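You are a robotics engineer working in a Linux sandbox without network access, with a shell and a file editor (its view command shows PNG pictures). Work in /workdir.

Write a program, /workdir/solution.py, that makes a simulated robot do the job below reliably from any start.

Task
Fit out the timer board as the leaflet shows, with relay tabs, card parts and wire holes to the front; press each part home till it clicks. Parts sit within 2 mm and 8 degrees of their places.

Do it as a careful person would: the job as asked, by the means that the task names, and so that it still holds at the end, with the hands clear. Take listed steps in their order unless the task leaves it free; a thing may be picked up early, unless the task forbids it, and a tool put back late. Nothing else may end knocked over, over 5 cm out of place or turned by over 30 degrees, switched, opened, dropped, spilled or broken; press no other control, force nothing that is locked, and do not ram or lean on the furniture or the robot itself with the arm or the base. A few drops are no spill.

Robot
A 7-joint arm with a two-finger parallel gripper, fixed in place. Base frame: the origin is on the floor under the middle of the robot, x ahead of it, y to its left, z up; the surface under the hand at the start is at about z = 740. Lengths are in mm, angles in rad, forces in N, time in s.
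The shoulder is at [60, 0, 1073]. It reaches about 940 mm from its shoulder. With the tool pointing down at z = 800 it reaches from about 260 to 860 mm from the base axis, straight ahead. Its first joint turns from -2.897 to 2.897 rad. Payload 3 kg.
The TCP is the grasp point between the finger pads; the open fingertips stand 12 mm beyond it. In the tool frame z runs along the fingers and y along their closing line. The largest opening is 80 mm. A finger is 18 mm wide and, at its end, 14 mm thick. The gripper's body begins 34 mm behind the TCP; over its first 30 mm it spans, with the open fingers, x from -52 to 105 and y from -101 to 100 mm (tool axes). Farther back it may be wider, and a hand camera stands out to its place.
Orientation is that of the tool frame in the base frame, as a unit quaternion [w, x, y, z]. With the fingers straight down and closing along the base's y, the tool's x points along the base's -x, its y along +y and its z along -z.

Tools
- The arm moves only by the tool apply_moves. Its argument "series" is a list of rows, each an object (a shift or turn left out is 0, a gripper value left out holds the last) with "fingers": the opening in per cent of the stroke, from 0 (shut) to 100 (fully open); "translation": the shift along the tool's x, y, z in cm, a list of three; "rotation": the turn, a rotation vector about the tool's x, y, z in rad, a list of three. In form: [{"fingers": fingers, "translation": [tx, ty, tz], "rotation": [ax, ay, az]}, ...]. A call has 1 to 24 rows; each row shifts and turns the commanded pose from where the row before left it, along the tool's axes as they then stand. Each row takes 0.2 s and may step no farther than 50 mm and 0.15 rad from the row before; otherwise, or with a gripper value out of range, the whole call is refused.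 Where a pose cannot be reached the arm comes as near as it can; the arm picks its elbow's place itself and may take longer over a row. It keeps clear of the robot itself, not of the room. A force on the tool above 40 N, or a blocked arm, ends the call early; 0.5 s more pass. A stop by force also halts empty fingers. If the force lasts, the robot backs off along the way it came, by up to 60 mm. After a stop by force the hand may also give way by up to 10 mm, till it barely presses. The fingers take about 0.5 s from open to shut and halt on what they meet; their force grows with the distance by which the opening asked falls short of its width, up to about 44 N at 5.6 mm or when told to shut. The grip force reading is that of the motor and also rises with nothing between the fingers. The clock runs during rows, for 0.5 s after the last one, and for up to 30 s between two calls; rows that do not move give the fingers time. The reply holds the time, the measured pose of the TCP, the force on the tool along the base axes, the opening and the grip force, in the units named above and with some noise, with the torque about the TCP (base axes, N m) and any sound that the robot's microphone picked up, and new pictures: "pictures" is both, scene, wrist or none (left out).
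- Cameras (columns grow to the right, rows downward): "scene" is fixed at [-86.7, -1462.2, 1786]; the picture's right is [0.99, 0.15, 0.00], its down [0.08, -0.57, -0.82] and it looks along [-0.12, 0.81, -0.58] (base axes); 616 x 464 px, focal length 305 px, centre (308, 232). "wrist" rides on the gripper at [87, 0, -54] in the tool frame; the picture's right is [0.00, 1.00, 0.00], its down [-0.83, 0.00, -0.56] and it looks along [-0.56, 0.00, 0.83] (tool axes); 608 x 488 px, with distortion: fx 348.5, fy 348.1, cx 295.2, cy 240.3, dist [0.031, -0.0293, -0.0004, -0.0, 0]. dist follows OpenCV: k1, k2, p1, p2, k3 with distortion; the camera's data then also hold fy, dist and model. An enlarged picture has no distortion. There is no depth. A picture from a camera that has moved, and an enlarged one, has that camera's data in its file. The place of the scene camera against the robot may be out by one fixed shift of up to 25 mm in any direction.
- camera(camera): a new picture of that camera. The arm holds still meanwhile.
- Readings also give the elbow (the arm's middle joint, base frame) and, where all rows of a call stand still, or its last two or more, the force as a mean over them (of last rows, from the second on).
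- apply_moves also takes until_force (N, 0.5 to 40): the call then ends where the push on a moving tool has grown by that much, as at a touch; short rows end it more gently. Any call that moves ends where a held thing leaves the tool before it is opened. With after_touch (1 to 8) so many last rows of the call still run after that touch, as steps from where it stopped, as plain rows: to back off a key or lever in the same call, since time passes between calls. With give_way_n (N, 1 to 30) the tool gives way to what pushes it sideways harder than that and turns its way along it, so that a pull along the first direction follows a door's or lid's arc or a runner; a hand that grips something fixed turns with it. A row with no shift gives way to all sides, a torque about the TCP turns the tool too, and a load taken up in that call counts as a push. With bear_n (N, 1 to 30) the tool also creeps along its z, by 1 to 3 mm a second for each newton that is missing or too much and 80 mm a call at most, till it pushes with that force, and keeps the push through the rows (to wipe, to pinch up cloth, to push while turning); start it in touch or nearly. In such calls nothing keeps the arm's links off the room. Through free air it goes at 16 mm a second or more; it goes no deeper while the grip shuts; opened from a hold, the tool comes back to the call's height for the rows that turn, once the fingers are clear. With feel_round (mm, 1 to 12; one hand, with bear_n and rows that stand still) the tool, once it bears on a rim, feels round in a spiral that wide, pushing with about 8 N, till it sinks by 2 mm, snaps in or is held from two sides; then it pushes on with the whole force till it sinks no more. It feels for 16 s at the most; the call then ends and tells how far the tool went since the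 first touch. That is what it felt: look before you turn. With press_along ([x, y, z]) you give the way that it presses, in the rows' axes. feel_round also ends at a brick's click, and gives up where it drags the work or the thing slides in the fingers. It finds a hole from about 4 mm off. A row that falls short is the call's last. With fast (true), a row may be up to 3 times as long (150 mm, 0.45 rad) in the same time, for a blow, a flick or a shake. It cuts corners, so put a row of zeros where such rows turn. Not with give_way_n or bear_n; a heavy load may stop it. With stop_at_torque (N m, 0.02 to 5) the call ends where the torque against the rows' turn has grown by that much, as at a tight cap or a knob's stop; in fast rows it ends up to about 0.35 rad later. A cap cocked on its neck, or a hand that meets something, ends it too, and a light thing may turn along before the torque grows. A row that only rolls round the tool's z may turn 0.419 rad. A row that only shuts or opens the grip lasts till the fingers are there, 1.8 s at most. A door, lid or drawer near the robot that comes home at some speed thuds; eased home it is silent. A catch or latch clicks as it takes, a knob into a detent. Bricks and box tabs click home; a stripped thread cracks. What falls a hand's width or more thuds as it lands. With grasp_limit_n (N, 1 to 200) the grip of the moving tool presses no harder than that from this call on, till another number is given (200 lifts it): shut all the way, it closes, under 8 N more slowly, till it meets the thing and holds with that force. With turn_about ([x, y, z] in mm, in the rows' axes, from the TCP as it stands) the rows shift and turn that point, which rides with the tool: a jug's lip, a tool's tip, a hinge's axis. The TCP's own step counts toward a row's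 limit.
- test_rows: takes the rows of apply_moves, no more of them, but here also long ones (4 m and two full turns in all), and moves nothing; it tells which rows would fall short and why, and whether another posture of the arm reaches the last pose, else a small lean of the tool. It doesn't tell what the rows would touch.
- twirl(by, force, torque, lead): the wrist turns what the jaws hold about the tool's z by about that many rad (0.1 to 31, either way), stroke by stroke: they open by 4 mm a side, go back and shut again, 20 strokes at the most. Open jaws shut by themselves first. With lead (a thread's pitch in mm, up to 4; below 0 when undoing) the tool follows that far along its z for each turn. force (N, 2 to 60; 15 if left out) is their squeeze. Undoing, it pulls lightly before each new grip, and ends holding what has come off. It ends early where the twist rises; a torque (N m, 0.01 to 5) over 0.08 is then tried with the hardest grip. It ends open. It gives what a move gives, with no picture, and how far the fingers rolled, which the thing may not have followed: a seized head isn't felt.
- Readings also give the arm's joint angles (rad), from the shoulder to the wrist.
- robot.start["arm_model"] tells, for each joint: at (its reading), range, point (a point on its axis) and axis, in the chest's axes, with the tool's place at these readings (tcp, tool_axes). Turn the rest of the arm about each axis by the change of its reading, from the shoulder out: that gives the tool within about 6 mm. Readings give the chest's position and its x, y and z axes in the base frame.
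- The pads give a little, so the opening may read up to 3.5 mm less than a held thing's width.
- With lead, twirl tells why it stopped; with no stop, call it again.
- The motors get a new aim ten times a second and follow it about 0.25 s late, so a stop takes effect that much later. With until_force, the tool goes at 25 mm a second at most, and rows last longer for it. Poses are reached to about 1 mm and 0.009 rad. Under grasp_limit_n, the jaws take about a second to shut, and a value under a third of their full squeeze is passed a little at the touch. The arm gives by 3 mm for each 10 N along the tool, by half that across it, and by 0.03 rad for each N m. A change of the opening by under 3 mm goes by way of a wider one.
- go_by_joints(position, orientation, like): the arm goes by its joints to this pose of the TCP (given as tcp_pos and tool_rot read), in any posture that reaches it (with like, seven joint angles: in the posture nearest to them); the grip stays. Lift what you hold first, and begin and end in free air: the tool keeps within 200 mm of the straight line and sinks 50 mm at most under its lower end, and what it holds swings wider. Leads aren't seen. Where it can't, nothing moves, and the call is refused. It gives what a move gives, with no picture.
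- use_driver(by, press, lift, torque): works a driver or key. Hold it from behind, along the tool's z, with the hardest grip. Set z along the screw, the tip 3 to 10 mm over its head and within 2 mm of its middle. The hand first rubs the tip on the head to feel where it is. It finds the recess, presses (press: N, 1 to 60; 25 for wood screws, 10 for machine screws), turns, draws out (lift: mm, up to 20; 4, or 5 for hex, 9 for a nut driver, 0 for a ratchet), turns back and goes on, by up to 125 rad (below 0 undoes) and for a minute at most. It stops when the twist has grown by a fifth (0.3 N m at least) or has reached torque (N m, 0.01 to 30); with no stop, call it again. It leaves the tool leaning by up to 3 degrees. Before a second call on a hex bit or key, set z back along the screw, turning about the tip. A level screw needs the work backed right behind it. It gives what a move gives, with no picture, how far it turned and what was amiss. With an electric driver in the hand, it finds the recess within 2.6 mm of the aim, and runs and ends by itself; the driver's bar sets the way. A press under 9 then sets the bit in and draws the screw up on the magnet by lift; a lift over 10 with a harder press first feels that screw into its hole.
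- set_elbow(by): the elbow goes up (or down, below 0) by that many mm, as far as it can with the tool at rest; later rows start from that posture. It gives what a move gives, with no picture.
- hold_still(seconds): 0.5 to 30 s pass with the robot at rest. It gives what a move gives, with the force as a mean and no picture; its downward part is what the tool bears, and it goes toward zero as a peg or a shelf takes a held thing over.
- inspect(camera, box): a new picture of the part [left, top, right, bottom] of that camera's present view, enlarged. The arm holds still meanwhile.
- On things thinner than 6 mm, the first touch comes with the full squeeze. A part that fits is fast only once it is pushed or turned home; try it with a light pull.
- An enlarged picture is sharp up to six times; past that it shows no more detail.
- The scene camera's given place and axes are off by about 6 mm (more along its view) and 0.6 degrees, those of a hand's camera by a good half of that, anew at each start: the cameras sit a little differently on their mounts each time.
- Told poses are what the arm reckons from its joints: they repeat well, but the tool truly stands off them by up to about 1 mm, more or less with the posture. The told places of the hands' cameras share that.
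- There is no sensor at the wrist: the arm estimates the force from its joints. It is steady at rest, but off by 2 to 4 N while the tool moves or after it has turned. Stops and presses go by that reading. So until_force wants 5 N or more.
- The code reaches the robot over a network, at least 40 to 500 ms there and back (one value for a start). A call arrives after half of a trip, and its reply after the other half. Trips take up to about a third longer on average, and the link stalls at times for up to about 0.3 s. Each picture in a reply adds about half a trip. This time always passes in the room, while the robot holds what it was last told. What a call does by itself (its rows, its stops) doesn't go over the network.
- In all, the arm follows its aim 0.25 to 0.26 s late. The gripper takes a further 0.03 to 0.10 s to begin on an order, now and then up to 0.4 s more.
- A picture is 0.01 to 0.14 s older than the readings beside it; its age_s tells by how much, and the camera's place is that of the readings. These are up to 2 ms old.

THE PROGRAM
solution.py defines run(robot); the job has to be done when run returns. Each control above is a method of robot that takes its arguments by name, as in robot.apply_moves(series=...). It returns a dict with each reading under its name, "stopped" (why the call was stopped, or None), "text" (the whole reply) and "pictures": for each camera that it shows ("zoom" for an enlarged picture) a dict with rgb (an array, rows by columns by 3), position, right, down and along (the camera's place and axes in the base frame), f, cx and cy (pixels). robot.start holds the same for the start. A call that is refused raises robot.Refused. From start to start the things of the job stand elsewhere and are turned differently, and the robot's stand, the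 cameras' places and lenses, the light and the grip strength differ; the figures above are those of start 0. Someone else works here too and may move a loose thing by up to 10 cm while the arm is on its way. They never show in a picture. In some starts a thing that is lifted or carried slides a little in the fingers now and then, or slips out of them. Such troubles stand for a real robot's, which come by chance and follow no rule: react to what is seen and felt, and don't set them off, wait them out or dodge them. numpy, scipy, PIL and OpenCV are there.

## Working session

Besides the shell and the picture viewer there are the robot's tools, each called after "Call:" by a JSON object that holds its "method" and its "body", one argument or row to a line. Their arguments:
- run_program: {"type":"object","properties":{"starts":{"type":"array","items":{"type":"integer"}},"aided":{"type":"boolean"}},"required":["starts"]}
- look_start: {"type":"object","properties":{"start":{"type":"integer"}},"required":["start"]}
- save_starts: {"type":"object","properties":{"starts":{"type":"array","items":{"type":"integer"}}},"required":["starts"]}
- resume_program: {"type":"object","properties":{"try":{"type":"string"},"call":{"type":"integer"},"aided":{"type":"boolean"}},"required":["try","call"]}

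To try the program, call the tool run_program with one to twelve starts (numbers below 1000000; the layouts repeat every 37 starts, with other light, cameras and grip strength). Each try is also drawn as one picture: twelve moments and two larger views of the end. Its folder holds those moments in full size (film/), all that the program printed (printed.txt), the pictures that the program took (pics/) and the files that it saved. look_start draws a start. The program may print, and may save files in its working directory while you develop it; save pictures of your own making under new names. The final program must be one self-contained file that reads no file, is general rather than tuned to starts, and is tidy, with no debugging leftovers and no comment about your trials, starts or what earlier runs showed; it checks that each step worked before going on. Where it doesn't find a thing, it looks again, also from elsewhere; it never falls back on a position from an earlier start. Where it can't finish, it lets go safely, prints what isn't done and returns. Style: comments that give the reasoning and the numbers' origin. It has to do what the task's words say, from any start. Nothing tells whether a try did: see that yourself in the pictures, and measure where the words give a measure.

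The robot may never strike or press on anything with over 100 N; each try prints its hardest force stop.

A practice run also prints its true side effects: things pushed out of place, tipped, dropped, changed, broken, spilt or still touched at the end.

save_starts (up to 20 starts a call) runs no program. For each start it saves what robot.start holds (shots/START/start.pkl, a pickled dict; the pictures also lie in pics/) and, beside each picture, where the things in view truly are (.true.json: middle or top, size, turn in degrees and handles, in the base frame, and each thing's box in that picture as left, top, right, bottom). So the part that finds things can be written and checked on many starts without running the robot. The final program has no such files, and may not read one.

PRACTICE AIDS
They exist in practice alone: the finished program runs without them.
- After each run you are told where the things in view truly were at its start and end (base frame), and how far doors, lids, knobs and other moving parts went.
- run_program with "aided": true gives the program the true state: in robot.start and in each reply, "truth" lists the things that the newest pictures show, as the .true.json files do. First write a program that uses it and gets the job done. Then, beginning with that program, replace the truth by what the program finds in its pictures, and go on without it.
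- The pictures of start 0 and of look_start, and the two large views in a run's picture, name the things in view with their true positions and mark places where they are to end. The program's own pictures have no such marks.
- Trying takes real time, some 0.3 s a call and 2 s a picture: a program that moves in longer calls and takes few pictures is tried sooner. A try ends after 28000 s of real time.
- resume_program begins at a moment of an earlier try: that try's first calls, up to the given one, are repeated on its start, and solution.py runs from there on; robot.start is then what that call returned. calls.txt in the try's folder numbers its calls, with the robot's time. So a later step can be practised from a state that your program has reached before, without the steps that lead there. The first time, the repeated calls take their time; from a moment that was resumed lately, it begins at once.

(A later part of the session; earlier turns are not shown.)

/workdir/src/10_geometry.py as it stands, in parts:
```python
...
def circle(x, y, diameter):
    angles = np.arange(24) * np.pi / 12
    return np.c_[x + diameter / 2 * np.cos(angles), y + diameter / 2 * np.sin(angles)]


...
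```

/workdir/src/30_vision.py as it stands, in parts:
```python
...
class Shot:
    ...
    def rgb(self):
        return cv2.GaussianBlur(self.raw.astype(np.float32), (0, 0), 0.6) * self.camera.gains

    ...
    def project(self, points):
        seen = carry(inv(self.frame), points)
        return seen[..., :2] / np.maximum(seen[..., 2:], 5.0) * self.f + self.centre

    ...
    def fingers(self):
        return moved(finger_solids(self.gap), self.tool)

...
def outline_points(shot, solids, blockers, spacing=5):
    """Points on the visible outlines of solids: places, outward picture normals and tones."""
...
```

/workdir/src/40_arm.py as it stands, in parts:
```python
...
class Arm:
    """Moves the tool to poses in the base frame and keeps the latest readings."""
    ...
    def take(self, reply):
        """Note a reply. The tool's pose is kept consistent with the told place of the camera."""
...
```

```bash
cd /workdir; cat src/20_models.py; cat src/30_vision.py
```

```text
# ---------------------------------------------------------------------------------------------
# Shapes of the kit and the hand, measured from calibrated close-up pictures.
# The board's frame: origin on the bench under its middle, x to the right, y to the back, z up.
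# A part's frame: origin in the middle of its foot, z up, its front towards -y.
# ---------------------------------------------------------------------------------------------
BOARD_TOP, RIM = 20.6, 28.6             # heights of the board's face and of its sockets' rims
SINK_AT = (70, 42)
CARD_SLOTS = ((-76, 54), (-8, 54))
FUSE_CLIPS = ((70, -14), (70, -50))
RELAY_SOCKETS = ((-88, 0), (-50, 0), (-12, 0))
BLOCK_SOCKETS = ((-90, -54), (-54, -54), (-8, -54))
POLE = 7.62                             # pitch of a terminal block's poles
RACK_AT, TRAY_AT = (-235, -15.5), (232, -15.5)   # the two plates screwed down beside the board


def board_solids():
    x, y = SINK_AT
    solids = [box(0, 0, 230, 150, BOARD_TOP - 1.6, BOARD_TOP, "green", radius=3)]
    solids += [box(*slot, 51.5, 9, BOARD_TOP, 29.6, "light") for slot in CARD_SLOTS]
    solids += [box(*socket, 23.5, 29.6, BOARD_TOP, RIM, "dark") for socket in RELAY_SOCKETS]
    for poles, socket in enumerate(BLOCK_SOCKETS, 2):
        size = (poles * POLE + 2.3, 12.3)
        solids += [box(*socket, *size, BOARD_TOP, RIM), top_mark(oblong(*socket, *size), RIM, "light")]
    solids += [top_mark(oblong(x, y, 26, 18, 4.5), 28.9, "light"), box(x, y, 40, 30, BOARD_TOP, RIM)]
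    for side in (-1, 1):
        solids += [top_mark(oblong(x + 30 * side, y, 14, 14, 2), RIM + 0.1, "light"),
                   top_mark(circle(x + 30 * side, y, 4.5), RIM + 0.1, "dark"),
                   box(x + 30 * side, y, 14, 14, BOARD_TOP, RIM),
                   box(x, y + 20 * side, 82, 2, BOARD_TOP, 33.6),
                   box(x + 40 * side, y, 2, 42, BOARD_TOP, 33.6)]
        solids += [box(cx + 15.8 * side, cy, 11.5, 15.5, BOARD_TOP, 32) for cx, cy in FUSE_CLIPS]
    solids += [turned_piece([(BOARD_TOP, 8), (31, 8)], x=24, y=cy) for cy in (-6, -30)]
    return solids


BOARD = board_solids()
FIXTURES = [box(0, 0, 260, 160, 0, 6),                                       # the board's base plate
            box(*RACK_AT, 100, 180, 0, 5), box(*TRAY_AT, 100, 180, 0, 5),
            box(RACK_AT[0], -72.5, 61, 20, 5, 19)]                           # empty pin holder
FIXTURES += [box(RACK_AT[0], y, 52, 10, 5, 14) for y in (-3.5, 46.5)]        # card nests
FIXTURES += [box(TRAY_AT[0] + dx, y, 12, 17, 5, 17) for dx in (-16, 16) for y in (11.5, 49.5)]
FIXTURES += [box(TRAY_AT[0] + dx, y, width, 13, 5, 13)                       # empty block nests
             for dx, y, width in ((-23, -36, 19), (21, -36, 26), (0, -80, 34))]

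# The leaflet is a 420 mm wide sheet that leans back from its foot edge, where its frame lies.
LEAFLET = Solid([(x, y + dy, z) for x in (-210, 210) for y, z in ((0, 1.5), (190, 265))
                 for dy in (0, 3)], "light")


class Kind:
    """A kind of part. `body` is the (width, depth, foot, top) of the piece that is gripped."""

    def __init__(self, name, hue, solids, body, round_about=None, two_way=False):
        self.name, self.hue, self.solids, self.body = name, hue, solids, body
        self.round_about, self.two_way = round_about, two_way
        self.corners = corners_of([solid for solid in solids if solid.opaque])
        self.middle = np.array([0, 0, (body[2] + body[3]) / 2])


def relay_kind(hue):
    return Kind(f"{hue} relay", hue, [box(0, 0, 21.5, 28, 8, 40, hue, radius=1.5, bevel=0.8),
                                      box(0, 0, 18, 24, 0, 8),
                                      box(0, -9.3, 12, 6, 40, 41.2, "not " + hue, radius=1.2)],
                (21.5, 28, 8, 40))


def block_kind(name, poles):
    width = poles * POLE
    solids = [box(0, 0, width, 13, 8, 23, "green", bevel=0.5), box(0, 0, width - 2.2, 7.6, 0.4, 8, "green")]
    for x in (np.arange(poles) - (poles - 1) / 2) * POLE:
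        solids += [top_mark(circle(x, 2, 4.7), 23.2, "not green"),           # screw
                   front_mark(oblong(x, 14.7, 4.5, 6.1), -6.55, "not green")]  # wire hole
    return Kind(f"{name} terminal block", "green", solids, (width, 13, 8, 23))


def card_kind(name, hue, parts):
    """`parts` is the box that the card's components fill."""
    return Kind(f"{hue} {name} card", hue, [box(0, 0, 56, 1.6, 9.3, 50, hue),
                                            box(0, 0, 44, 1.6, 0, 9.3), parts], (56, 1.6, 38, 50))


def sink_kind():
    solids = [box(0, 0, 76, 36, 0, 3.8, radius=1.5), top_mark(oblong(0, 0, 76, 36, 1.5), 3.8, "any"),
              box(0, 0, 36, 36, 3.8, 25.9)]
    solids += [top_mark(circle(x, 0, 5.3), 3.8, "dark") for x in (-30, 30)]
    solids += [top_mark(oblong(0, 4.28 * fin, 36, 1.7), 26, "light") for fin in range(-4, 5)]
    return Kind("heat sink", None, solids, (36, 36, 4, 26), two_way=True)


def fuse_kind():
    def barrel(left, right, diameter, tone):
        rings = [at_height(circle(0, 5.15, diameter), x)[:, [2, 0, 1]] for x in (left, right)]
        return Solid(np.vstack(rings), tone)
    return Kind("fuse", None, [barrel(-10, 10, 9.8, "light"), barrel(-19, -10, 10.3, "any"),
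                               barrel(10, 19, 10.3, "any")], (20, 9.8, 0.25, 10.05),
                round_about=X, two_way=True)


SINK, FUSE = sink_kind(), fuse_kind()
PIN = Kind("push pin", "orange", [turned_piece([(11, 13), (22, 13), (23, 11)], "orange"),
                                  turned_piece([(0, 2), (2.2, 4), (11, 4)], "orange")],
           (13, 13, 11, 23), round_about=Z)
RED_CARD = card_kind("display", "red", box(0, -3.3, 38, 5, 12, 28))
PURPLE_CARD = card_kind("logic", "purple", box(0, -2.3, 44, 3, 12, 26))
BLUE_RELAY, YELLOW_RELAY = relay_kind("blue"), relay_kind("yellow")
BLOCKS = [block_kind("short", 2), block_kind("medium", 3), block_kind("long", 4)]

# The leaflet's steps 2 to 7, in order: each part with the place of its foot when it is home.
STEPS = [(SINK, (*SINK_AT, RIM))]
STEPS += [(PIN, (SINK_AT[0] + dx, SINK_AT[1], RIM + 4 - 11)) for dx in (-30, 30)]
STEPS += [(kind, (*slot, BOARD_TOP)) for kind, slot in zip((RED_CARD, PURPLE_CARD), CARD_SLOTS)]
STEPS += [(FUSE, (*clips, 26)) for clips in FUSE_CLIPS]
STEPS += [(kind, (*socket, BOARD_TOP))
          for kind, socket in zip((BLUE_RELAY, YELLOW_RELAY, BLUE_RELAY), RELAY_SOCKETS)]
STEPS += [(kind, (*socket, BOARD_TOP)) for kind, socket in zip(BLOCKS, BLOCK_SOCKETS)]

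# The wrist camera on the tool, from the robot's description; calibration finds the rest.
CAMERA_ON_TOOL = pose((86.8, 0, -53.6), turn(-0.5972 * Y) @ turn(np.pi / 2 * Z))
FINGERTIP = 12.0


def finger_solids(gap):
    """The fingers in the tool's frame, a little oversize: a 15 mm pad, and a shank that flares."""
    def piece(side, levels):
        return Solid([(x, side * (gap / 2 + y), z) for z, inner, outer, half in levels
                      for y in (inner, outer) for x in (-half, half)])
    return [piece(side, levels) for side in (-1, 1) for levels in (
        [(11.5, -0.5, 15.5, 9.6), (-7, -0.5, 15.5, 9.6)],
        [(-5, 3, 17, 10), (-22, 8, 27, 12), (-60, 8, 27, 12)])]
# ---------------------------------------------------------------------------------------------
# Pictures, and fitting the models' outlines to them
# ---------------------------------------------------------------------------------------------
# Each colour's lead over the others, as weights of red, green and blue. Divided by the
# brightness it is the same on lit and shaded faces, and near zero on anything grey.
HUES = {"green": (-1, 1.4, -0.4), "blue": (-1, 0, 1), "yellow": (0.4, 0.6, -1),
        "orange": (1, -0.3, -0.7), "red": (1, -0.6, -0.4), "purple": (0.3, -1, 0.7)}


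def tone_of(rgb, tone):
    """How strongly colours show a tone; a clear edge is a step of 0.2 or more."""
    if tone.startswith("not "):
        return -tone_of(rgb, tone[4:])
    bright = rgb.mean(-1)
    if tone in HUES:
        return rgb @ np.float32(HUES[tone]) / (bright + 25) / 2
    return np.log(bright + 25) * (-1 if tone == "dark" else 1)


class Camera:
    """What calibration adds to the told data of the wrist camera, and its colour cast."""

    def __init__(self):
        self.mount, self.lens, self.gains = np.eye(4), 1.0, np.ones(3, np.float32)


class Shot:
    """One undistorted wrist picture. `frame` is the camera's pose: x right, y down, z ahead."""

    def __init__(self, picture, camera, tool, gap):
        self.camera, self.tool, self.gap = camera, tool, gap
        self.raw, self.told_f = picture["rgb"], picture["f"]
        self.centre = np.array([picture["cx"], picture["cy"]])
        if "dist" in picture:
            lens = np.array([[self.told_f, 0, self.centre[0]],
                             [0, picture["fy"], self.centre[1]], [0, 0, 1]])
            square = lens.copy()
            square[1, 1] = self.told_f
            maps = cv2.initUndistortRectifyMap(lens, np.array(picture["dist"], float), None, square,
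                                               self.raw.shape[1::-1], cv2.CV_32FC1)
            self.raw = cv2.remap(self.raw, *maps, cv2.INTER_LINEAR, borderMode=cv2.BORDER_REPLICATE)
        axes = np.stack([picture["right"], picture["down"], picture["along"]], 1)
        self.told = pose(picture["position"], Rotation.from_matrix(axes).as_matrix())
        self.size = np.array(self.raw.shape[1::-1])

    @property
    def rgb(self):
        return cv2.GaussianBlur(self.raw.astype(np.float32), (0, 0), 0.6) * self.camera.gains

    @property
    def frame(self):
        return self.told @ self.camera.mount

    @property
    def eye(self):
        return self.frame[:3, 3]

    @property
    def f(self):
        return self.told_f * self.camera.lens

    def project(self, points):
        seen = carry(inv(self.frame), points)
        return seen[..., :2] / np.maximum(seen[..., 2:], 5.0) * self.f + self.centre

    def rays(self, pixels):
        flat = (np.asarray(pixels, float) - self.centre) / self.f
        return np.concatenate([flat, np.ones_like(flat[..., :1])], -1) @ self.frame[:3, :3].T

    def on_level(self, pixels, z):
        rays = self.rays(pixels)
        return self.eye + rays * ((z - self.eye[2]) / rays[..., 2:])

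    def inside(self, pixels, margin=0):
        return np.all((pixels >= margin) & (pixels <= self.size - 1 - margin), -1)

    def scale(self, point):
        """Pixels per mm at a point."""
        return self.f / max(carry(inv(self.frame), point)[2], 5.0)

    def fingers(self):
        return moved(finger_solids(self.gap), self.tool)

    def cover(self, solids, grow=0):
        """The mask of the pixels that solids cover, grown by some pixels."""
        mask = np.zeros(self.raw.shape[:2], np.uint8)
        for solid in solids:
            hull = cv2.convexHull(np.int32(self.project(solid.corners).clip(-3e4, 3e4) * 8))
            cv2.fillConvexPoly(mask, hull, 1, shift=3)
        if grow:
            mask = cv2.dilate(mask, cv2.getStructuringElement(cv2.MORPH_ELLIPSE, (2 * grow + 1,) * 2))
        return mask > 0


def outline_points(shot, solids, blockers, spacing=5):
    """Points on the visible outlines of solids: places, outward picture normals and tones."""
    eye, points, normals, owners = shot.eye, [], [], []
    for number, solid in enumerate(solids):
        if solid.tone is None:
            continue
        if solid.facing is not None and angle_between(solid.facing, eye - solid.corners[0]) > 1.35:
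            continue
        flat = shot.project(solid.corners)
        if np.any(flat.max(0) < 0) or np.any(flat.min(0) > shot.size):
            continue
        hull = cv2.convexHull(np.float32(flat), returnPoints=False)[:, 0]
        sides = flat[np.roll(hull, -1)] - flat[hull]
        lengths = norm(sides, axis=1) + 1e-9
        ends = np.cumsum(lengths)
        count = int(np.clip(ends[-1] / spacing, 8, 400))
        along = (np.arange(count) + 0.5) * ends[-1] / count
        side = np.searchsorted(ends, along)
        left = ((ends[side] - along) / lengths[side])[:, None]
        points.append(solid.corners[hull[side]] * left
                      + solid.corners[np.roll(hull, -1)[side]] * (1 - left))
        normals.append(sides[side, ::-1] * (1, -1) / lengths[side, None])
        owners += [number] * count
    if not points:
        return np.zeros((0, 3)), np.zeros((0, 2)), np.array([], str)
    points, normals, owners = np.vstack(points), np.vstack(normals), np.array(owners)
    tones = np.array([str(solid.tone) for solid in solids])[owners]
    pixels = shot.project(points)
    keep = shot.inside(pixels, 3)
    # Look just past each point: something nearer hides it, and its like behind it leaves no edge.
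    beside = points + 0.25 * normals @ shot.frame[:3, :2].T
    nearer = 1 - 0.8 / norm(points - eye, axis=1)
    for number, solid in enumerate(list(solids) + list(blockers)):
        if solid.opaque:
            flat = shot.project(solid.corners)
            test = np.flatnonzero(keep & (owners != number)
                                  & np.all((pixels > flat.min(0) - 4) & (pixels < flat.max(0) + 4), 1))
            entry = solid.entry(eye, beside[test])
            alike = (tones[test] == solid.tone) & (solid.tone != "any")
            keep[test] = (entry > nearer[test]) & ~(alike & np.isfinite(entry))
    return points[keep], normals[keep], tones[keep]


def find_edges(shot, rgb, points, normals, tones, reach):
    """Search `reach` pixels along each normal for the edge: its offset, and how clear it is (0..1)."""
    steps = np.arange(-np.ceil(reach) - 2, np.ceil(reach) + 2.1, 0.5)
    spots = np.float32(shot.project(points)[:, None] + normals[:, None] * steps[:, None])
    profile = cv2.remap(rgb, spots[..., 0], spots[..., 1], cv2.INTER_LINEAR,
                        borderMode=cv2.BORDER_REPLICATE)
    drop = np.zeros((len(points), len(steps) - 6))
    for tone in set(tones):
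        level = tone_of(profile[tones == tone], tone)
        fall = level[:, :-6] - level[:, 6:]
        drop[tones == tone] = abs(fall) if tone == "any" else fall
    # The tone picks the edge, but the plain colour slope places it: that one isn't biased.
    slope = norm(profile[:, 2:-4] - profile[:, 4:-2], axis=2)
    clear = np.clip((drop - 0.03) / 0.17, 0, 1)
    offsets = steps[3:-3]
    peak = np.zeros_like(slope, bool)
    peak[:, 1:-1] = (slope[:, 1:-1] >= slope[:, :-2]) & (slope[:, 1:-1] > slope[:, 2:])
    merit = peak * np.sqrt(drop.clip(0)) * clear * np.exp(-0.5 * (offsets / reach) ** 2)
    best = merit.argmax(1).clip(1, len(offsets) - 2)
    rows = np.arange(len(points))
    before, here, after = (slope[rows, best + k] for k in (-1, 0, 1))
    fine = 0.25 * (after - before) / np.maximum(2 * here - before - after, 1e-3)
    return offsets[best] + fine.clip(-0.25, 0.25), clear[rows, best] * (merit[rows, best] > 0)


def fit(shots, solids, place, spread, reaches, blockers=(), start=None):
    """Fit a model's outlines to pictures. Returns the parameters and the share of outline found.

    place(parameters, shot) gives the model's pose; `spread` holds each parameter's expected size,
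    and `reaches` how far (mm) edges are looked for in each round. The last round only scores.
    """
    spread = np.asarray(spread, float)
    values = np.zeros(len(spread)) if start is None else np.array(start, float)
    pictures = [shot.rgb for shot in shots]
    hiding = [shot.fingers() + list(blockers) for shot in shots]
    for round_number, reach in enumerate(reaches):
        found, hits, total = [], 0.0, 0
        for shot, rgb, hidden_by in zip(shots, pictures, hiding):
            frame = place(values, shot)
            points, normals, tones = outline_points(shot, moved(solids, frame), hidden_by)
            if len(points) < 4:
                continue
            pixels = max(reach * shot.scale(points.mean(0)), 1.2)
            offsets, clear = find_edges(shot, rgb, points, normals, tones, pixels)
            targets = shot.project(points) + normals * offsets[:, None]
            found.append((shot, carry(inv(frame), points), normals, targets, clear, pixels))
            hits, total = hits + np.sum(clear * (abs(offsets) < pixels)), total + len(points)
        if not found or round_number == len(reaches) - 1:
            return values, hits / max(total, 20)

        def misses(trial):
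            """Softened, so that a wrongly picked edge counts little; the spreads as a prior."""
            parts = [trial / spread]
            for shot, points, normals, targets, clear, pixels in found:
                seen = shot.project(carry(place(trial, shot), points))
                miss = np.sum((seen - targets) * normals, 1) / (0.4 * pixels)
                parts.append(0.7 * clear * np.sign(miss) * np.sqrt(np.log1p(miss ** 2)))
            return np.concatenate(parts)

        values = least_squares(misses, values, x_scale=spread, method="lm", xtol=1e-3, ftol=1e-4,
                               max_nfev=8 * (len(values) + 1)).x


def level_view(shot, image, grid, z):
    """An image of a shot as a map of the level z. `grid` is (frame, xs, ys): its cells' places."""
    frame, xs, ys = grid
    points = carry(frame, np.stack(np.broadcast_arrays(xs[None], ys[:, None], z), -1))
    pixels = np.float32(shot.project(points))
    return cv2.remap(image, pixels[..., 0], pixels[..., 1], cv2.INTER_LINEAR)


def match_outlines(shots, masks, levels, grid, headings, blur=1.0, count=1):
    """Search a whole map for a flat-lying thing by the directions of its edges.

    `levels` maps heights to the thing's outlines there, and `masks` tell which pixels of each shot
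    count. Returns the best places as (score, pose); a perfect match scores about 1.
    """
    frame, xs, ys = grid
    cell, fields = xs[1] - xs[0], {}
    for z in levels:
        field, weight = 0, 0
        for shot, mask in zip(shots, masks):
            light = tone_of(shot.rgb, "light")
            finer = shot.scale(carry(frame, (xs.mean(), ys.mean(), z))) * cell
            if finer > 1.5:
                light = cv2.GaussianBlur(light, (0, 0), 0.4 * finer)
            light = level_view(shot, light, grid, z)
            valid = cv2.erode(level_view(shot, np.float32(mask), grid, z), np.ones((3, 3))) > 0.99
            slope = cv2.Sobel(light, -1, 1, 0) + 1j * cv2.Sobel(light, -1, 0, 1)
            # Squaring doubles the angle, so it doesn't matter which side of an edge is brighter.
            field = field + valid * slope ** 2 / (abs(slope) ** 2 + 0.06)
            weight = weight + valid
        field = field / np.maximum(weight, 1)
        fields[z] = cv2.GaussianBlur(np.float32(np.dstack([field.real, field.imag])), (0, 0), blur)
    radius = int(max(norm(o, axis=1).max() for group in levels.values() for o in group) / cell) + 2
    best, best_heading = np.full((len(ys), len(xs)), -1.0), np.zeros((len(ys), len(xs)))
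    for heading in headings:
        score, length = 0, 0
        for z, outlines in levels.items():
            pattern = np.zeros((2 * radius + 1, 2 * radius + 1), complex)
            for outline in outlines:
                ring = outline[cv2.convexHull(np.float32(outline), returnPoints=False)[:, 0]]
                ring = (ring @ (1, 1j)) * np.exp(1j * heading) / cell
                for a, b in zip(ring, np.roll(ring, -1)):
                    pieces = int(abs(b - a)) + 1
                    spots = a + (b - a) * (np.arange(pieces) + 0.5) / pieces + (radius + 0.5) * (1 + 1j)
                    np.add.at(pattern, (spots.imag.astype(int), spots.real.astype(int)),
                              -(b - a) ** 2 / abs(b - a) / pieces)
                    length += abs(b - a)
            for layer, part in enumerate((pattern.real, pattern.imag)):
                score = score + cv2.filter2D(fields[z][..., layer], -1, np.float32(part),
                                             borderType=cv2.BORDER_CONSTANT)
        better = score / length > best
        best[better], best_heading[better] = (score / length)[better], heading
    places = []
    for _ in range(count):
        row, column = np.unravel_index(best.argmax(), best.shape)
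        places.append((best[row, column],
                       frame @ pose((xs[column], ys[row], 0), turn(best_heading[row, column] * Z))))
        best[np.hypot(xs[None] - xs[column], ys[:, None] - ys[row]) < radius * cell] = -1
    return places


def grid_around(frame, width, depth, cell):
    return (frame, np.arange(-width / 2, width / 2 + cell, cell),
            np.arange(-depth / 2, depth / 2 + cell, cell))


def flat_outlines(solids):
    """The top outlines of a model's marked pieces, by height (to the nearest 2 mm or so)."""
    levels = {}
    for solid in solids:
        if solid.tone:
            top = solid.corners[:, 2].max()
            z = next((z for z in levels if abs(z - top) < 2), top)
            levels.setdefault(z, []).append(solid.corners[:, :2])
    return levels


def heading_of(frame):
    """The direction of a frame's x axis about the vertical."""
    return np.arctan2(frame[1, 0], frame[0, 0])
```

```bash
cd /workdir; cat src/40_arm.py; cat src/50_bench.py; cat dev/rec.py dev/collect.py
```

```text
# ---------------------------------------------------------------------------------------------
# The arm
# ---------------------------------------------------------------------------------------------
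TOOL_DOWN = np.diag([-1.0, 1.0, -1.0])
OPEN = 80.0
BENCH_Z = 740.0                         # roughly, from the description; calibration measures it


class Trouble(Exception):
    """A step didn't work; whoever catches this looks again and retries."""


def tool_rotation(heading, pitch=0.0):
    """Fingers down, the camera looking towards `heading`; pitch > 0 turns its gaze downward."""
    return turn(heading * Z) @ TOOL_DOWN @ turn(pitch * Y)


def heading_and_lean(tool):
    """A tool's pose as the turn of its last joint's sense (unwrapped) and a lean from upright."""
    lean = swing(-Z, tool[:3, 2])
    heading = heading_of(turn(-lean) @ tool[:3, :3] @ TOOL_DOWN)
    # The last joint allows -2.08 to 3.65 rad from the arm's own direction: 0.79 is the middle.
    middle = np.arctan2(tool[1, 3], tool[0, 3]) + 0.79
    return middle + wrap(heading - middle), lean


class Arm:
    """Moves the tool to poses in the base frame and keeps the latest readings."""

    def __init__(self, robot):
        self.robot, self.camera = robot, Camera()
        self.model = robot.start["arm_model"]
        self.chest = np.array(robot.start["chest position"])
        self.range = np.array(self.model["range"])
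        self.offset, self.sounds, self.opening = np.zeros(3), "", OPEN
        self.take(robot.start)
        self.aim = self.tool

    def take(self, reply):
        """Note a reply. The tool's pose is kept consistent with the told place of the camera."""
        if "tcp_pos" in reply:
            self.reply, self.gap = reply, reply["finger_gap"]
            w, *vector = reply["tool_rot"]
            self.told = pose(reply["tcp_pos"], Rotation.from_quat([*vector, w]).as_matrix())
        self.sounds += str(reply.get("sound") or "")
        pictures = reply.get("pictures") or {}
        picture = pictures.get("zoom") or pictures.get("wrist")
        if picture:
            self.shot = Shot(picture, self.camera, None, self.gap)
            self.shot.tool = self.shot.told @ inv(CAMERA_ON_TOOL)
            self.offset = self.shot.tool[:3, 3] - self.told[:3, 3]
            self.told[:3, :3] = self.shot.tool[:3, :3]
        return reply

    @property
    def tool(self):
        return shifted(self.told, self.offset)

    @property
    def force(self):
        return np.array(self.reply.get("mean force", self.reply["force"]), float)

    # -- kinematics

    def forward(self, joints):
        """The tool's pose at some joint angles, and the Jacobian (mm and rad) there."""
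        frame, axes, points = pose(self.chest), [], []
        for axis, point, angle in zip(self.model["axis"], self.model["point"], joints - self.model["at"]):
            axes.append(frame[:3, :3] @ axis)
            points.append(carry(frame, point))
            frame = frame @ turned_about(point, angle * np.array(axis))
        tool = frame @ pose(self.model["tcp"], np.transpose(self.model["tool_axes"]))
        return tool, np.c_[np.cross(axes, tool[:3, 3] - np.array(points)), axes].T

    def posture(self, tool):
        """Joint angles for a pose, with the elbow up and clear of all limits; None if there are none."""
        direction = np.arctan2(tool[1, 3], tool[0, 3])
        joints = np.array([direction, 0.4, 0, 2.0, 0, 0.7, direction - heading_and_lean(tool)[0]])
        low, high = self.range.T + np.array([[0.06], [-0.06]])
        low[3] = 0.62                   # a straighter elbow is too near the end of the arm's reach
        weights = np.array([1, 1, 1, 300, 300, 300])
        for _ in range(40):
            joints = joints.clip(low, high)
            now, jacobian = self.forward(joints)
            miss = weights * np.r_[tool[:3, 3] - now[:3, 3], turn_vector(tool @ inv(now))]
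            if norm(miss) < 1:
                return joints if abs(joints[2]) < 1.0 else None
            jacobian = weights[:, None] * jacobian * (1, 1, 0.5, 1, 1, 1, 1)
            step = jacobian.T @ np.linalg.solve(jacobian @ jacobian.T + 100 * np.eye(6), miss)
            joints = joints + step * (1, 1, 0.5, 1, 1, 1, 1) / max(1, abs(step).max() / 0.4)
        return None

    # -- motion

    def follow(self, path, opening=None, rest=0, picture=False, **options):
        """Send a list of poses as rows. Returns why the motion stopped early, or None."""
        if opening is not None:
            self.opening = float(np.clip(opening, 0, OPEN))
        path = list(path) + [path[-1] if len(path) else self.aim] * rest
        while path:
            batch, path, rows = path[:24], path[24:], []
            for before, after in zip([self.aim] + batch, batch):
                step = inv(before) @ after
                rows.append({"translation": (step[:3, 3] / 10).tolist(),
                             "rotation": turn_vector(step).tolist(), "fingers": self.opening / OPEN * 100})
            pictures = "wrist" if picture and not path else "none"
            reply = self.take(self.robot.apply_moves(series=rows, pictures=pictures, **options))
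            self.aim = batch[-1]
            if reply["stopped"] or "out of reach" in reply["text"] or "bear_n" in options:
                self.aim = self.tool
                return reply["stopped"] or ("out of reach" if "out of reach" in reply["text"] else None)
        return None

    @staticmethod
    def line(start, end, step=45.0):
        """Poses from start to end, the last joint turning the way that its range allows."""
        (heading, lean), (end_heading, end_lean) = heading_and_lean(start), heading_and_lean(end)
        shift = end[:3, 3] - start[:3, 3]
        count = int(max(norm(shift) / step, np.hypot(end_heading - heading, norm(end_lean - lean)) / 0.125)) + 1
        return [pose(start[:3, 3] + shift * s,
                     turn(lean + (end_lean - lean) * s) @ tool_rotation(heading + (end_heading - heading) * s))
                for s in np.arange(1, count + 1) / count]

    def go(self, *targets, step=45.0, rest=1, **options):
        """Move freely through some poses; anything that stops the arm on the way is trouble."""
        # Joint friction leaves the tool about 0.5 mm off its aim: meet the reading half way.
        drift = self.tool @ inv(self.aim)
        self.aim = pose((self.aim[:3, 3] + self.tool[:3, 3]) / 2,
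                        turn(turn_vector(drift) / 2) @ self.aim[:3, :3])
        path = []
        for target in targets:
            path += self.line(path[-1] if path else self.aim, target, step)
        stopped = self.follow(path, rest=rest, **options)
        if stopped:
            raise Trouble(f"the arm stopped on its way ({stopped})")

    def shift(self, by, step=45.0, **options):
        """Move by a vector from the present aim. Returns why it stopped early, or None."""
        count = int(norm(by) / step) + 1
        return self.follow([shifted(self.aim, np.array(by) * k / count) for k in range(1, count + 1)],
                           **options)

    def settle(self, target, within=0.3):
        """Work off what friction leaves of the way to a pose."""
        for _ in range(4):
            miss, twist = target[:3, 3] - self.tool[:3, 3], turn_vector(target @ inv(self.tool))
            if norm(miss) < within and norm(twist) < 0.008:
                return
            twist = twist * (0.7 if norm(twist) > 0.006 else 0)
            self.follow(self.line(self.aim, pose(self.aim[:3, 3] + miss, turn(twist) @ self.aim[:3, :3])))

    # -- pictures

    def look(self):
        self.take(self.robot.camera(camera="wrist"))
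        return self.shot

    def zoom(self, point, span):
        """An enlarged picture, about `span` mm high, round a point."""
        seen = carry(inv(self.tool @ CAMERA_ON_TOOL @ self.camera.mount), point)
        lens = self.robot.start["pictures"]["wrist"]
        size = np.array(lens["rgb"].shape[1::-1])
        half = size / 2 * np.clip(span * lens["f"] / seen[2] / size[1], 1 / 6, 0.95)
        middle = np.clip(seen[:2] / seen[2] * lens["f"] + (lens["cx"], lens["cy"]), half, size - half)
        corners = [int(v) for v in (*(middle - half), *(middle + half))]
        self.take(self.robot.inspect(camera="wrist", box=corners))
        return self.shot


def viewing_pose(point, heading, pitch, distance):
    """The tool pose that has a point in the middle of the picture, at a distance."""
    rotation = tool_rotation(heading, pitch)
    return pose(point - rotation @ carry(CAMERA_ON_TOOL, distance * Z), rotation)
# ---------------------------------------------------------------------------------------------
# Finding the board, calibrating the camera on it, and finding the leaflet
# ---------------------------------------------------------------------------------------------
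def nudged(frame, values):
    """A pose shifted by values[:3] and turned about its own origin by values[3:6] (base axes)."""
    return pose(frame[:3, 3] + values[:3], turn(values[3:6]) @ frame[:3, :3])


def match_board(shot, centre, size, cell, headings):
    green = np.uint8(tone_of(shot.rgb, "green") > 0.1)
    near_green = cv2.dilate(green, np.ones((int(14 * shot.scale(centre)) + 3,) * 2)) > 0
    return match_outlines([shot], [near_green & ~shot.cover(shot.fingers(), 8)], flat_outlines(BOARD),
                          grid_around(pose(centre), size, size, cell), headings)[0]


def find_board(arm):
    """Look from where the hand is, then further and further to both sides."""
    first = np.arctan2(arm.tool[1, 3], arm.tool[0, 3])
    for side in (None, 0.5, -0.5, 1.0, -1.0, 0.0, 1.5, -1.5):
        if side is not None:
            now = np.arctan2(arm.tool[1, 3], arm.tool[0, 3])
            arc = np.linspace(now, np.clip(first + side, -1.9, 1.9), 4)[1:]
            arm.go(*[pose((480 * np.cos(a), 480 * np.sin(a), BENCH_Z + 330), tool_rotation(a, 0.15))
                     for a in arc], picture=True)
        centre = arm.shot.on_level(arm.shot.centre, BENCH_Z) * (1, 1, 0) + BENCH_Z * Z
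        facing = np.arctan2(centre[1], centre[0]) - np.pi / 2
        score, board = match_board(arm.shot, centre, 900, 2.5, facing + np.radians(np.arange(-90, 91, 3)))
        if score > 0.27:                # a board in view scores over 0.3, anything else under 0.2
            return board
    raise Trouble("the board is nowhere to be seen")


def calibrate(camera, shots, board):
    """Find the camera's true mount and lens, and the board's pose, from several views of it."""
    marks = corners_of([solid for solid in BOARD if solid.tone])
    sightings = []
    for shot in shots:
        # Each view is first matched by itself, as the told camera is several mm off.
        score, rough = match_board(shot, board[:3, 3], 360, 2.0,
                                   heading_of(board) + np.radians(np.arange(-4, 4.1, 2)))
        values, share = fit([shot], BOARD, lambda v, _: nudged(rough, v), [5, 5, 10, 0.01, 0.01, 0.03],
                            (4, 3, 2, 1, 1))
        if score > 0.2 and share > 0.4:
            pixels = shot.project(carry(nudged(rough, values), marks))
            seen = shot.inside(pixels)
            sightings.append((shot, marks[seen], pixels[seen]))
    if len(sightings) < 5:
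        raise Trouble("too few clear views of the board to calibrate the camera")

    def place(values, _=None):
        camera.mount, camera.lens = nudged(np.eye(4), values), 1 + values[6]
        return nudged(board, np.r_[values[7:10], 0, 0, values[10]])

    def misses(values):
        frame = place(values)
        return np.concatenate([(shot.project(carry(frame, points)) - pixels).ravel()
                               for shot, points, pixels in sightings])

    spread = np.array([6, 6, 6, 0.01, 0.01, 0.01, 0.005, 20, 20, 10, 0.05])
    values = least_squares(misses, np.zeros(11), x_scale=spread, loss="soft_l1").x
    values, share = fit([shot for shot, _, _ in sightings], BOARD, place, spread, (2, 1, 0.7, 0.5, 0.7),
                        start=values)
    if share < 0.5:
        raise Trouble("the board's outlines don't fit the pictures")
    return place(values)


def measure_colour_cast(camera, shots, board):
    """The bench between the board and its neighbours is plain grey."""
    spots = carry(board, [(x, y, 0) for x in (-160, 155) for y in range(-90, 60, 6)])
    colours = []
    for shot in shots:
        pixels = shot.project(spots)
        columns, rows = np.int32(pixels[shot.inside(pixels, 2)]).T
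        colours.append(shot.raw[rows, columns] + 1.0)
    colours = np.vstack(colours)
    camera.gains = np.float32(np.median(colours.mean(1, keepdims=True) / colours, 0))


def find_leaflet(shots, board):
    """The leaflet's pose: a coarse search for its bright foot and side edges, then a fit."""
    rim = [(x, 0, 1.5) for x in range(-195, 200, 15)]
    inward = [(0, 5, 7)] * len(rim)
    for side in (-1, 1):
        rim += [(210 * side, 190 * s, 265 * s) for s in np.linspace(0.03, 0.5, 8)]
        inward += [(-6 * side, 0, 0)] * 8
    rim, inward = np.array(rim, float), np.array(inward, float)
    offsets = np.array([(x, y, 0) for x in range(-200, 201, 5) for y in range(80, 240, 4)])
    lights = [cv2.GaussianBlur(tone_of(shot.rgb, "light"), (0, 0), 1.5) for shot in shots]
    best = (-np.inf, None)
    for heading in np.radians(np.arange(-16, 17, 2)):
        facing, score = turn(heading * Z), 0
        for shot, light in zip(shots, lights):
            pixels = [np.float32(shot.project(carry(board, offsets[:, None] + points @ facing.T)))
                      for points in (rim + inward, rim - inward * (1, 1, 0))]
            inner, outer = (cv2.remap(light, p[..., 0], p[..., 1], cv2.INTER_LINEAR) for p in pixels)
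            score = score + np.sum((inner - outer).clip(-0.2, 0.2) * shot.inside(pixels[0], 2)
                                   * shot.inside(pixels[1], 2), 1)
        best = max(best, (score.max(), board @ pose(offsets[score.argmax()], facing)), key=lambda b: b[0])
    values, _ = fit(shots, [LEAFLET], lambda v, _: nudged(best[1], np.r_[v[:2], 0, 0, 0, v[2]]),
                    [10, 10, 0.05], (7, 5, 3, 3))
    return nudged(best[1], np.r_[values[:2], 0, 0, 0, values[2]])
import pickle as _pickle, time as _time
class Recorder:
    def __init__(s,robot): s._r=robot; s.start=robot.start; s.Refused=robot.Refused; s.log=[('start',{},s._pack(robot.start))]; s.tag=None
    def _pack(s,r):
        r=dict(r); r['pictures']={k:{**p,'rgb':cv2.imencode('.jpg',np.ascontiguousarray(p['rgb']),[cv2.IMWRITE_JPEG_QUALITY,97,cv2.IMWRITE_JPEG_SAMPLING_FACTOR,cv2.IMWRITE_JPEG_SAMPLING_FACTOR_444])[1]} for k,p in (r.get('pictures') or {}).items() if k!='scene'}
        r['tag']=getattr(s,'__dict__').get('tag'); return r
    def __getattr__(s,n):
        def f(**k):
            r=getattr(s._r,n)(**k); s.log.append((n,k,s._pack(r))); return r
        return f
    def save(s): _pickle.dump(s.log,open('log.pkl','wb'))
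def run(robot):
    robot=Recorder(robot)
    try: collect(robot)
    finally: robot.save()
def collect(robot):
    arm=Arm(robot); t=_time.process_time()
    board=find_board(arm); ahead=heading_of(board)+np.pi/2; survey=[]; close=[]; things={}
    def note():
        for x in robot.log[-1][2].get('truth',[]): things[(x['name'],tuple(np.round(np.array(x['centre'])/3)))]=x
    robot.tag='survey'
    for x in (-270,0,270):
        arm.go(viewing_pose(carry(board,(x,-35,0)),ahead,0.35,400),picture=True); survey.append(arm.shot); note()
    robot.tag='cal'
    for h,p,d in ((-1.3,0.35,240),(-0.7,-0.1,230),(0,0.5,220),(0,-0.3,240),(0.7,0.1,200),(1.5,0.35,240)):
        arm.go(viewing_pose(carry(board,(0,-5,25)),ahead+h,p,d),picture=True); close.append(arm.shot); note()
    measure_colour_cast(arm.camera,survey,board)
    board=calibrate(arm.camera,survey+close,board)
    leaf=find_leaflet(survey,board); L=inv(board)@leaf
    print('mount',arm.camera.mount[:3,3].round(2),turn_vector(arm.camera.mount).round(4),round(arm.camera.lens,4),arm.camera.gains.round(2),'board',board[:3,3].round(2),np.degrees(heading_of(board)).round(2),'leaf',L[:2,3].round(),np.degrees(heading_of(L)).round(1),'cpu',round(_time.process_time()-t))
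    T=[x for x in things.values() if any(k in x['name'] for k in('pin','term','sink','yellow'))]
    T.sort(key=lambda x:-carry(inv(board),x['centre'])[0])
    for i,x in enumerate(T):
        P=np.array(x['centre']); az=np.arctan2(P[1],P[0]); far=norm(P[:2])>800
        for j,h in enumerate((-0.6,0.6)[::1 if i%2 else -1]):
            robot.tag=None
            v=viewing_pose(P,(ahead+az)/2+h,-0.2 if far else 0,215)
            if arm.posture(v) is None: print('no posture',x); continue
            arm.go(v); robot.tag=('close',i,j,x); arm.zoom(P,110 if 'sink' in x['name'] else 80)
    print(len(T),'things', arm.reply['joint angles'])
```

```bash
cd /workdir; ls pics tmp start0/pics runs/007_start0 runs/007_start0/pics | head -150; cat dev/base.py dev/t1.py dev/sheet.py dev/d3.py; cat start0/pics/000_scene.true.json 2>/dev/null | head -c 3000; ls shots/0 shots/0/pics
```

```text
pics:

runs/007_start0:
calls.txt
film
film.png
log.pkl
pics
printed.txt
solution.py

runs/007_start0/pics:
000_scene.json
000_scene.png
000_wrist.json
000_wrist.png
001_wrist.json
001_wrist.png
002_wrist.json
002_wrist.png
004_wrist.json
004_wrist.png
005_wrist.json
005_wrist.png
007_wrist.json
007_wrist.png
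008_wrist.json
008_wrist.png
009_wrist.json
009_wrist.png
011_wrist.json
011_wrist.png
012_wrist.json
012_wrist.png
015_zoom.json
015_zoom.png
017_zoom.json
017_zoom.png
019_zoom.json
019_zoom.png
022_zoom.json
022_zoom.png
024_zoom.json
024_zoom.png
026_zoom.json
026_zoom.png
029_zoom.json
029_zoom.png
031_zoom.json
031_zoom.png
033_zoom.json
033_zoom.png
036_zoom.json
036_zoom.png
038_zoom.json
038_zoom.png
040_zoom.json
040_zoom.png
043_zoom.json
043_zoom.png
045_zoom.json
045_zoom.png

start0/pics:
000_scene.json
000_scene.png
000_wrist.json
000_wrist.png

tmp:
a.jpg
a.png
b.jpg
c.jpg
cal0.npy
m0.jpg
m18.jpg
m27.jpg
m36.jpg
m9.jpg
mont.py
tab.py
import numpy as np, pickle, time
from scipy.spatial.transform import Rotation as Rot
def q2R(q): return Rot.from_quat([q[1],q[2],q[3],q[0]]).as_matrix()
def R2q(R):
    q=Rot.from_matrix(R).as_quat(); return [float(q[3]),float(q[0]),float(q[1]),float(q[2])]
def Rz(a): return Rot.from_euler('z',a).as_matrix()
def Ry(a): return Rot.from_euler('y',a).as_matrix()
def Rx(a): return Rot.from_euler('x',a).as_matrix()
def down(yaw): return Rz(yaw)@np.diag([-1.,1,-1])
CAM=np.array([87.,0,-54]); ALONG=np.array([-0.5632,0,0.8264])
class A:
    def __init__(s,robot):
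        s.robot=robot; s.r=robot.start; s.log=[]; s.verbose=True
    def rec(s,r,tag=None):
        if 'tcp_pos' in r: s.r=r
        s.log.append((tag,dict(r),s.r['tcp_pos'],s.r['tool_rot'])); return r
    @property
    def p(s): return np.array(s.r['tcp_pos'])
    @property
    def R(s): return q2R(s.r['tool_rot'])
    def go(s,p,R,pic='none',tag=None,fingers=None,step=45,**kw):
        p=np.array(p,float); p0=s.p; R0=s.R
        rv=Rot.from_matrix(R0.T@R).as_rotvec(); n=int(max(np.linalg.norm(p-p0)/step,np.linalg.norm(rv)/0.14))+1
        rows=[]; Rc=R0
        for i in range(n):
            rows.append(dict(translation=list(map(float,Rc.T@(p-p0)/n/10)),rotation=list(map(float,rv/n))))
            if fingers is not None: rows[-1]['fingers']=fingers
            Rc=Rc@Rot.from_rotvec(rv/n).as_matrix()
        if not kw: rows+=[{},{}]
        while len(rows)>24:
            s.rec(s.robot.apply_moves(series=rows[:20])); rows=rows[20:]
        r=s.rec(s.robot.apply_moves(series=rows,pictures=pic,**kw),tag)
        if s.verbose: print(tag,'aim',p.round(1),'err',(s.p-p).round(2),Rot.from_matrix(s.R@R.T).as_rotvec().round(4),r['stopped'],'F',r['force'],'gap',r['finger_gap'],r['grip_force'],r.get('sound'),np.round(r['joint angles'],2))
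        return r
    def view(s,target,yaw,pitch,dist,tag,pic='wrist',off=0.1):
        # pitch: tool's turn about its y; off: aim the target this far above the picture's middle
        R=down(yaw)@Ry(pitch); d=R@Ry(off)@ALONG
        return s.go(np.array(target)-d*dist-R@CAM,R,pic,tag)
    def px(s,P):
        R=s.R; c=R.T@(np.array(P)-s.p)-CAM
        x=c[1]; y=c@np.array([-0.8264,0,-0.5632]); z=c@ALONG
        return 295.2+348.5*x/z,240.3+348.1*y/z
    def zoom(s,P,k,tag):
        u,v=s.px(P); w=304/k; h=244/k
        u=np.clip(u,w,608-w); v=np.clip(v,h,488-h)
        return s.rec(s.robot.inspect(camera='wrist',box=[int(u-w),int(v-h),int(u+w),int(v+h)]),tag)
    def save(s): pickle.dump(s.log,open('log.pkl','wb'))
import pickle,json,time
for f in ('10_geometry','20_models','30_vision','40_arm'): exec(open(f'src/{f}.py').read())
print(CAMERA_ON_TOOL.round(4))
class R: pass
def true_board(s):
    t=json.load(open(f'shots/{s}/pics/000_scene.true.json'))['things']+json.load(open(f'shots/{s}/pics/000_wrist.true.json'))['things']
    c=[x for x in t if 'red disp' in x['name']][0]; return pose((*c['centre'][:2],740),turn(Z*np.radians(c['yaw'])))@pose((235,7,0))
for s in range(37):
    r=R(); r.start=pickle.load(open(f'shots/{s}/start.pkl','rb')); a=Arm(r); sh=a.shot; t=time.time()
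    green=cv2.dilate(np.uint8(tone_of(sh.rgb,'green')>0.12),np.ones((13,13)))>0
    mask=green&~sh.cover(sh.fingers(),8)
    c=sh.on_level(sh.centre,765); c[2]=740; az=np.arctan2(c[1],c[0])
    P=match_outlines([sh],[mask],flat_outlines(BOARD),grid_around(pose(c),900,900,2.5),az-np.pi/2+np.radians(np.arange(-80,81,3)),1.0,2)
    D=inv(true_board(s))@P[0][1]
    print(s,round(P[0][0],2),round(P[1][0],2),D[:2,3].round(),np.degrees(heading_of(D)).round(),round(time.time()-t,1))
for r_ in (820,850,880,910,940,970):
    print(r_,[a.posture(pose((r_,0,758),tool_rotation(0,-p))) is not None for p in (0,.15,.3,.45,.6,.75)])
import pickle,sys,cv2,numpy as np,re
def sheet(run,pat,out,cols=3,scale=1.0):
    L=pickle.load(open(run+'/log.pkl','rb')); ims=[]
    for e in L:
        tag,r=e[0],e[1]
        if tag and re.fullmatch(pat,tag) and r.get('pictures'):
            p=r['pictures'].get('zoom') or r['pictures'].get('wrist')
            im=np.zeros((488,608,3),np.uint8); g=p['rgb'][:488,:608,::-1]; im[:g.shape[0],:g.shape[1]]=g
            im=im[::-1,::-1].copy(); cv2.putText(im,tag,(5,25),0,0.8,(0,255,255),2); ims.append(im)
    while len(ims)%cols: ims.append(ims[0]*0)
    m=np.vstack([np.hstack(ims[i:i+cols]) for i in range(0,len(ims),cols)])
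    cv2.imwrite(out,cv2.resize(m,None,fx=scale,fy=scale,interpolation=cv2.INTER_AREA),[1,92])
if __name__=='__main__': sheet(sys.argv[1],sys.argv[2],sys.argv[3],int(sys.argv[4]) if len(sys.argv)>4 else 3,float(sys.argv[5]) if len(sys.argv)>5 else 1)
exec(open('dev/dimfit.py').read())
np.set_printoptions(suppress=True,linewidth=160)
L=pickle.load(open('runs/006_start0/log.pkl','rb'))
m=pickle.load(open('shots/0/start.pkl','rb'))['arm_model']
def fk(q):
    T=np.eye(4)
    for a,p,d in zip(m['axis'],m['point'],np.array(q)-m['at']): T=T@turned_about(p,np.array(a)*d)
    return pose((0,0,1073))@T@pose(m['tcp'],np.array(m['tool_axes']).T)
last=None
for e in L:
    if 'joint angles' in e[1]: last=e[1]
    p=e[1].get('pictures',{}); p=p.get('wrist') or p.get('zoom')
    if p and not e[0].startswith('hs') and (e[0][0]=='h' or e[0][:2] in('b0','b1','b2','b6','sh')):
        s=Shot(p,cam,None,12); q=e[3]; T=pose(e[2],Rotation.from_quat([*q[1:],q[0]]).as_matrix()); M=inv(T)@s.told; F=fk(last['joint angles'])
        print(e[0],'cam-tcp',(M[:3,3]-[86.9,0,-53.6]).round(2),'base',(T[:3,:3]@(M[:3,3]-[86.9,0,-53.6])).round(2),'cam-fk',((inv(F)@s.told)[:3,3]-[86.9,0,-53.6]).round(2),'tcp-fk',(inv(F)@T)[:3,3].round(2),turn_vector(inv(F)@T).round(4))
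shots/0:
pics
start.pkl

shots/0/pics:
000_scene.json
000_scene.png
000_scene.true.json
000_wrist.json
000_wrist.png
000_wrist.true.json
```

View /workdir/start0/pics/000_wrist.png

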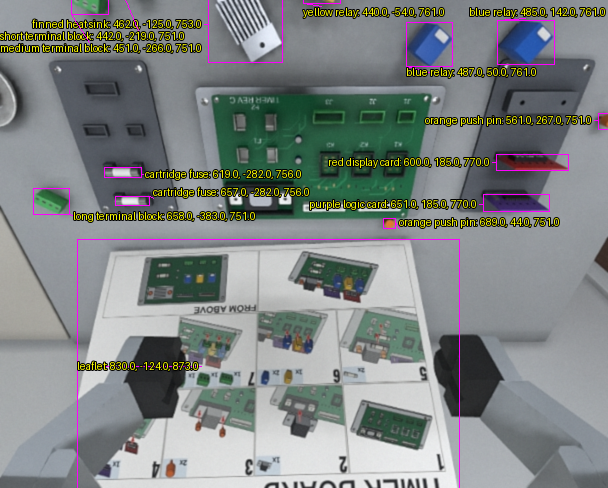

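```bash
cd /workdir; cat > dev/load.py <<'E'
import pickle,json,time,glob,sys
for _f in sorted(glob.glob('src/[1-9]*.py')): exec(compile(open(_f).read(),_f,'exec'))
np.set_printoptions(suppress=True,linewidth=170,precision=3)
def load(run):
    L=pickle.load(open(f'runs/{run}/log.pkl','rb'))
    for n,k,r in L:
        for p in r['pictures'].values(): p['rgb']=cv2.imdecode(p['rgb'],1)
    return L
class FakeRobot:
    def __init__(s,L): s.start=L[0][2]
def shots_of(L,cam=None):
    a=Arm(FakeRobot(L))
    if cam: a.camera=cam
    out=[]
    for n,k,r in L:
        a.take(r)
        if r['pictures']: a.shot.tag=r['tag']; a.shot.truth=r.get('truth'); out.append(a.shot)
    return a,out
def montage(ims,out,cols=4,w=400,flip=True):
    T=[]
    for im in ims:
        lab=None
        if isinstance(im,tuple): im,lab=im
        im=np.uint8(np.clip(im,0,255))
        im=cv2.resize(im[::-1,::-1,::-1] if flip else im[...,::-1],(w,int(w*488/608)),interpolation=cv2.INTER_AREA)
        if lab: cv2.putText(im,lab,(4,16),0,0.5,(0,255,255),1)
        T.append(im)
    while len(T)%cols: T.append(T[0]*0)
    cv2.imwrite(out,np.vstack([np.hstack(T[i:i+cols]) for i in range(0,len(T),cols)]),[1,90])
def draw(shot,solids,im=None,col=(255,0,255),blockers=()):
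    im=np.uint8(shot.rgb.clip(0,255)) if im is None else im
    p,n,t=outline_points(shot,solids,shot.fingers()+list(blockers),4)
    for u in shot.project(p): cv2.circle(im,tuple(np.int32(u*8)),6,col,-1,cv2.LINE_AA,3)
    return im
E
cat > tmp/v.py <<'E'
exec(open('dev/load.py').read())
ims=[]
for s in (16,18,35):
    a,S=shots_of(load(f'007_start{s}'))
    for x in S:
        if isinstance(x.tag,tuple) and x.tag[2]==0 and ('pin' in x.tag[3]['name'] or 'term' in x.tag[3]['name']): ims.append((x.raw,f"{s} {x.tag[3]['name'][:12]} z{x.tag[3]['centre'][2]}"))
montage(ims,'tmp/a.jpg',5,300)
print(x.tag)
E
./py tmp/v.py; cat runs/007_start0/calls.txt | head -20
```

```text
('close', 6, 1, {'name': 'orange push pin', 'centre': [362.0, 533.0, 756.0], 'size': [13.0, 13.0, 23.0], 'yaw': 89.0, 'tilt': 180, 'foot_top_z': [745.0, 768.0]})
1 4.6 s apply_moves
2 6.8 s apply_moves
3 9.6 s apply_moves
4 13.3 s apply_moves
5 15.3 s apply_moves
6 17.8 s apply_moves
7 20.0 s apply_moves
8 22.2 s apply_moves
9 24.4 s apply_moves
10 32.7 s apply_moves
11 32.8 s inspect
12 35.6 s apply_moves
13 35.7 s inspect
14 37.7 s apply_moves
15 37.7 s inspect
16 40.5 s apply_moves
17 40.6 s inspect
18 41.8 s apply_moves
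19 41.9 s inspect
20 44.7 s apply_moves
```

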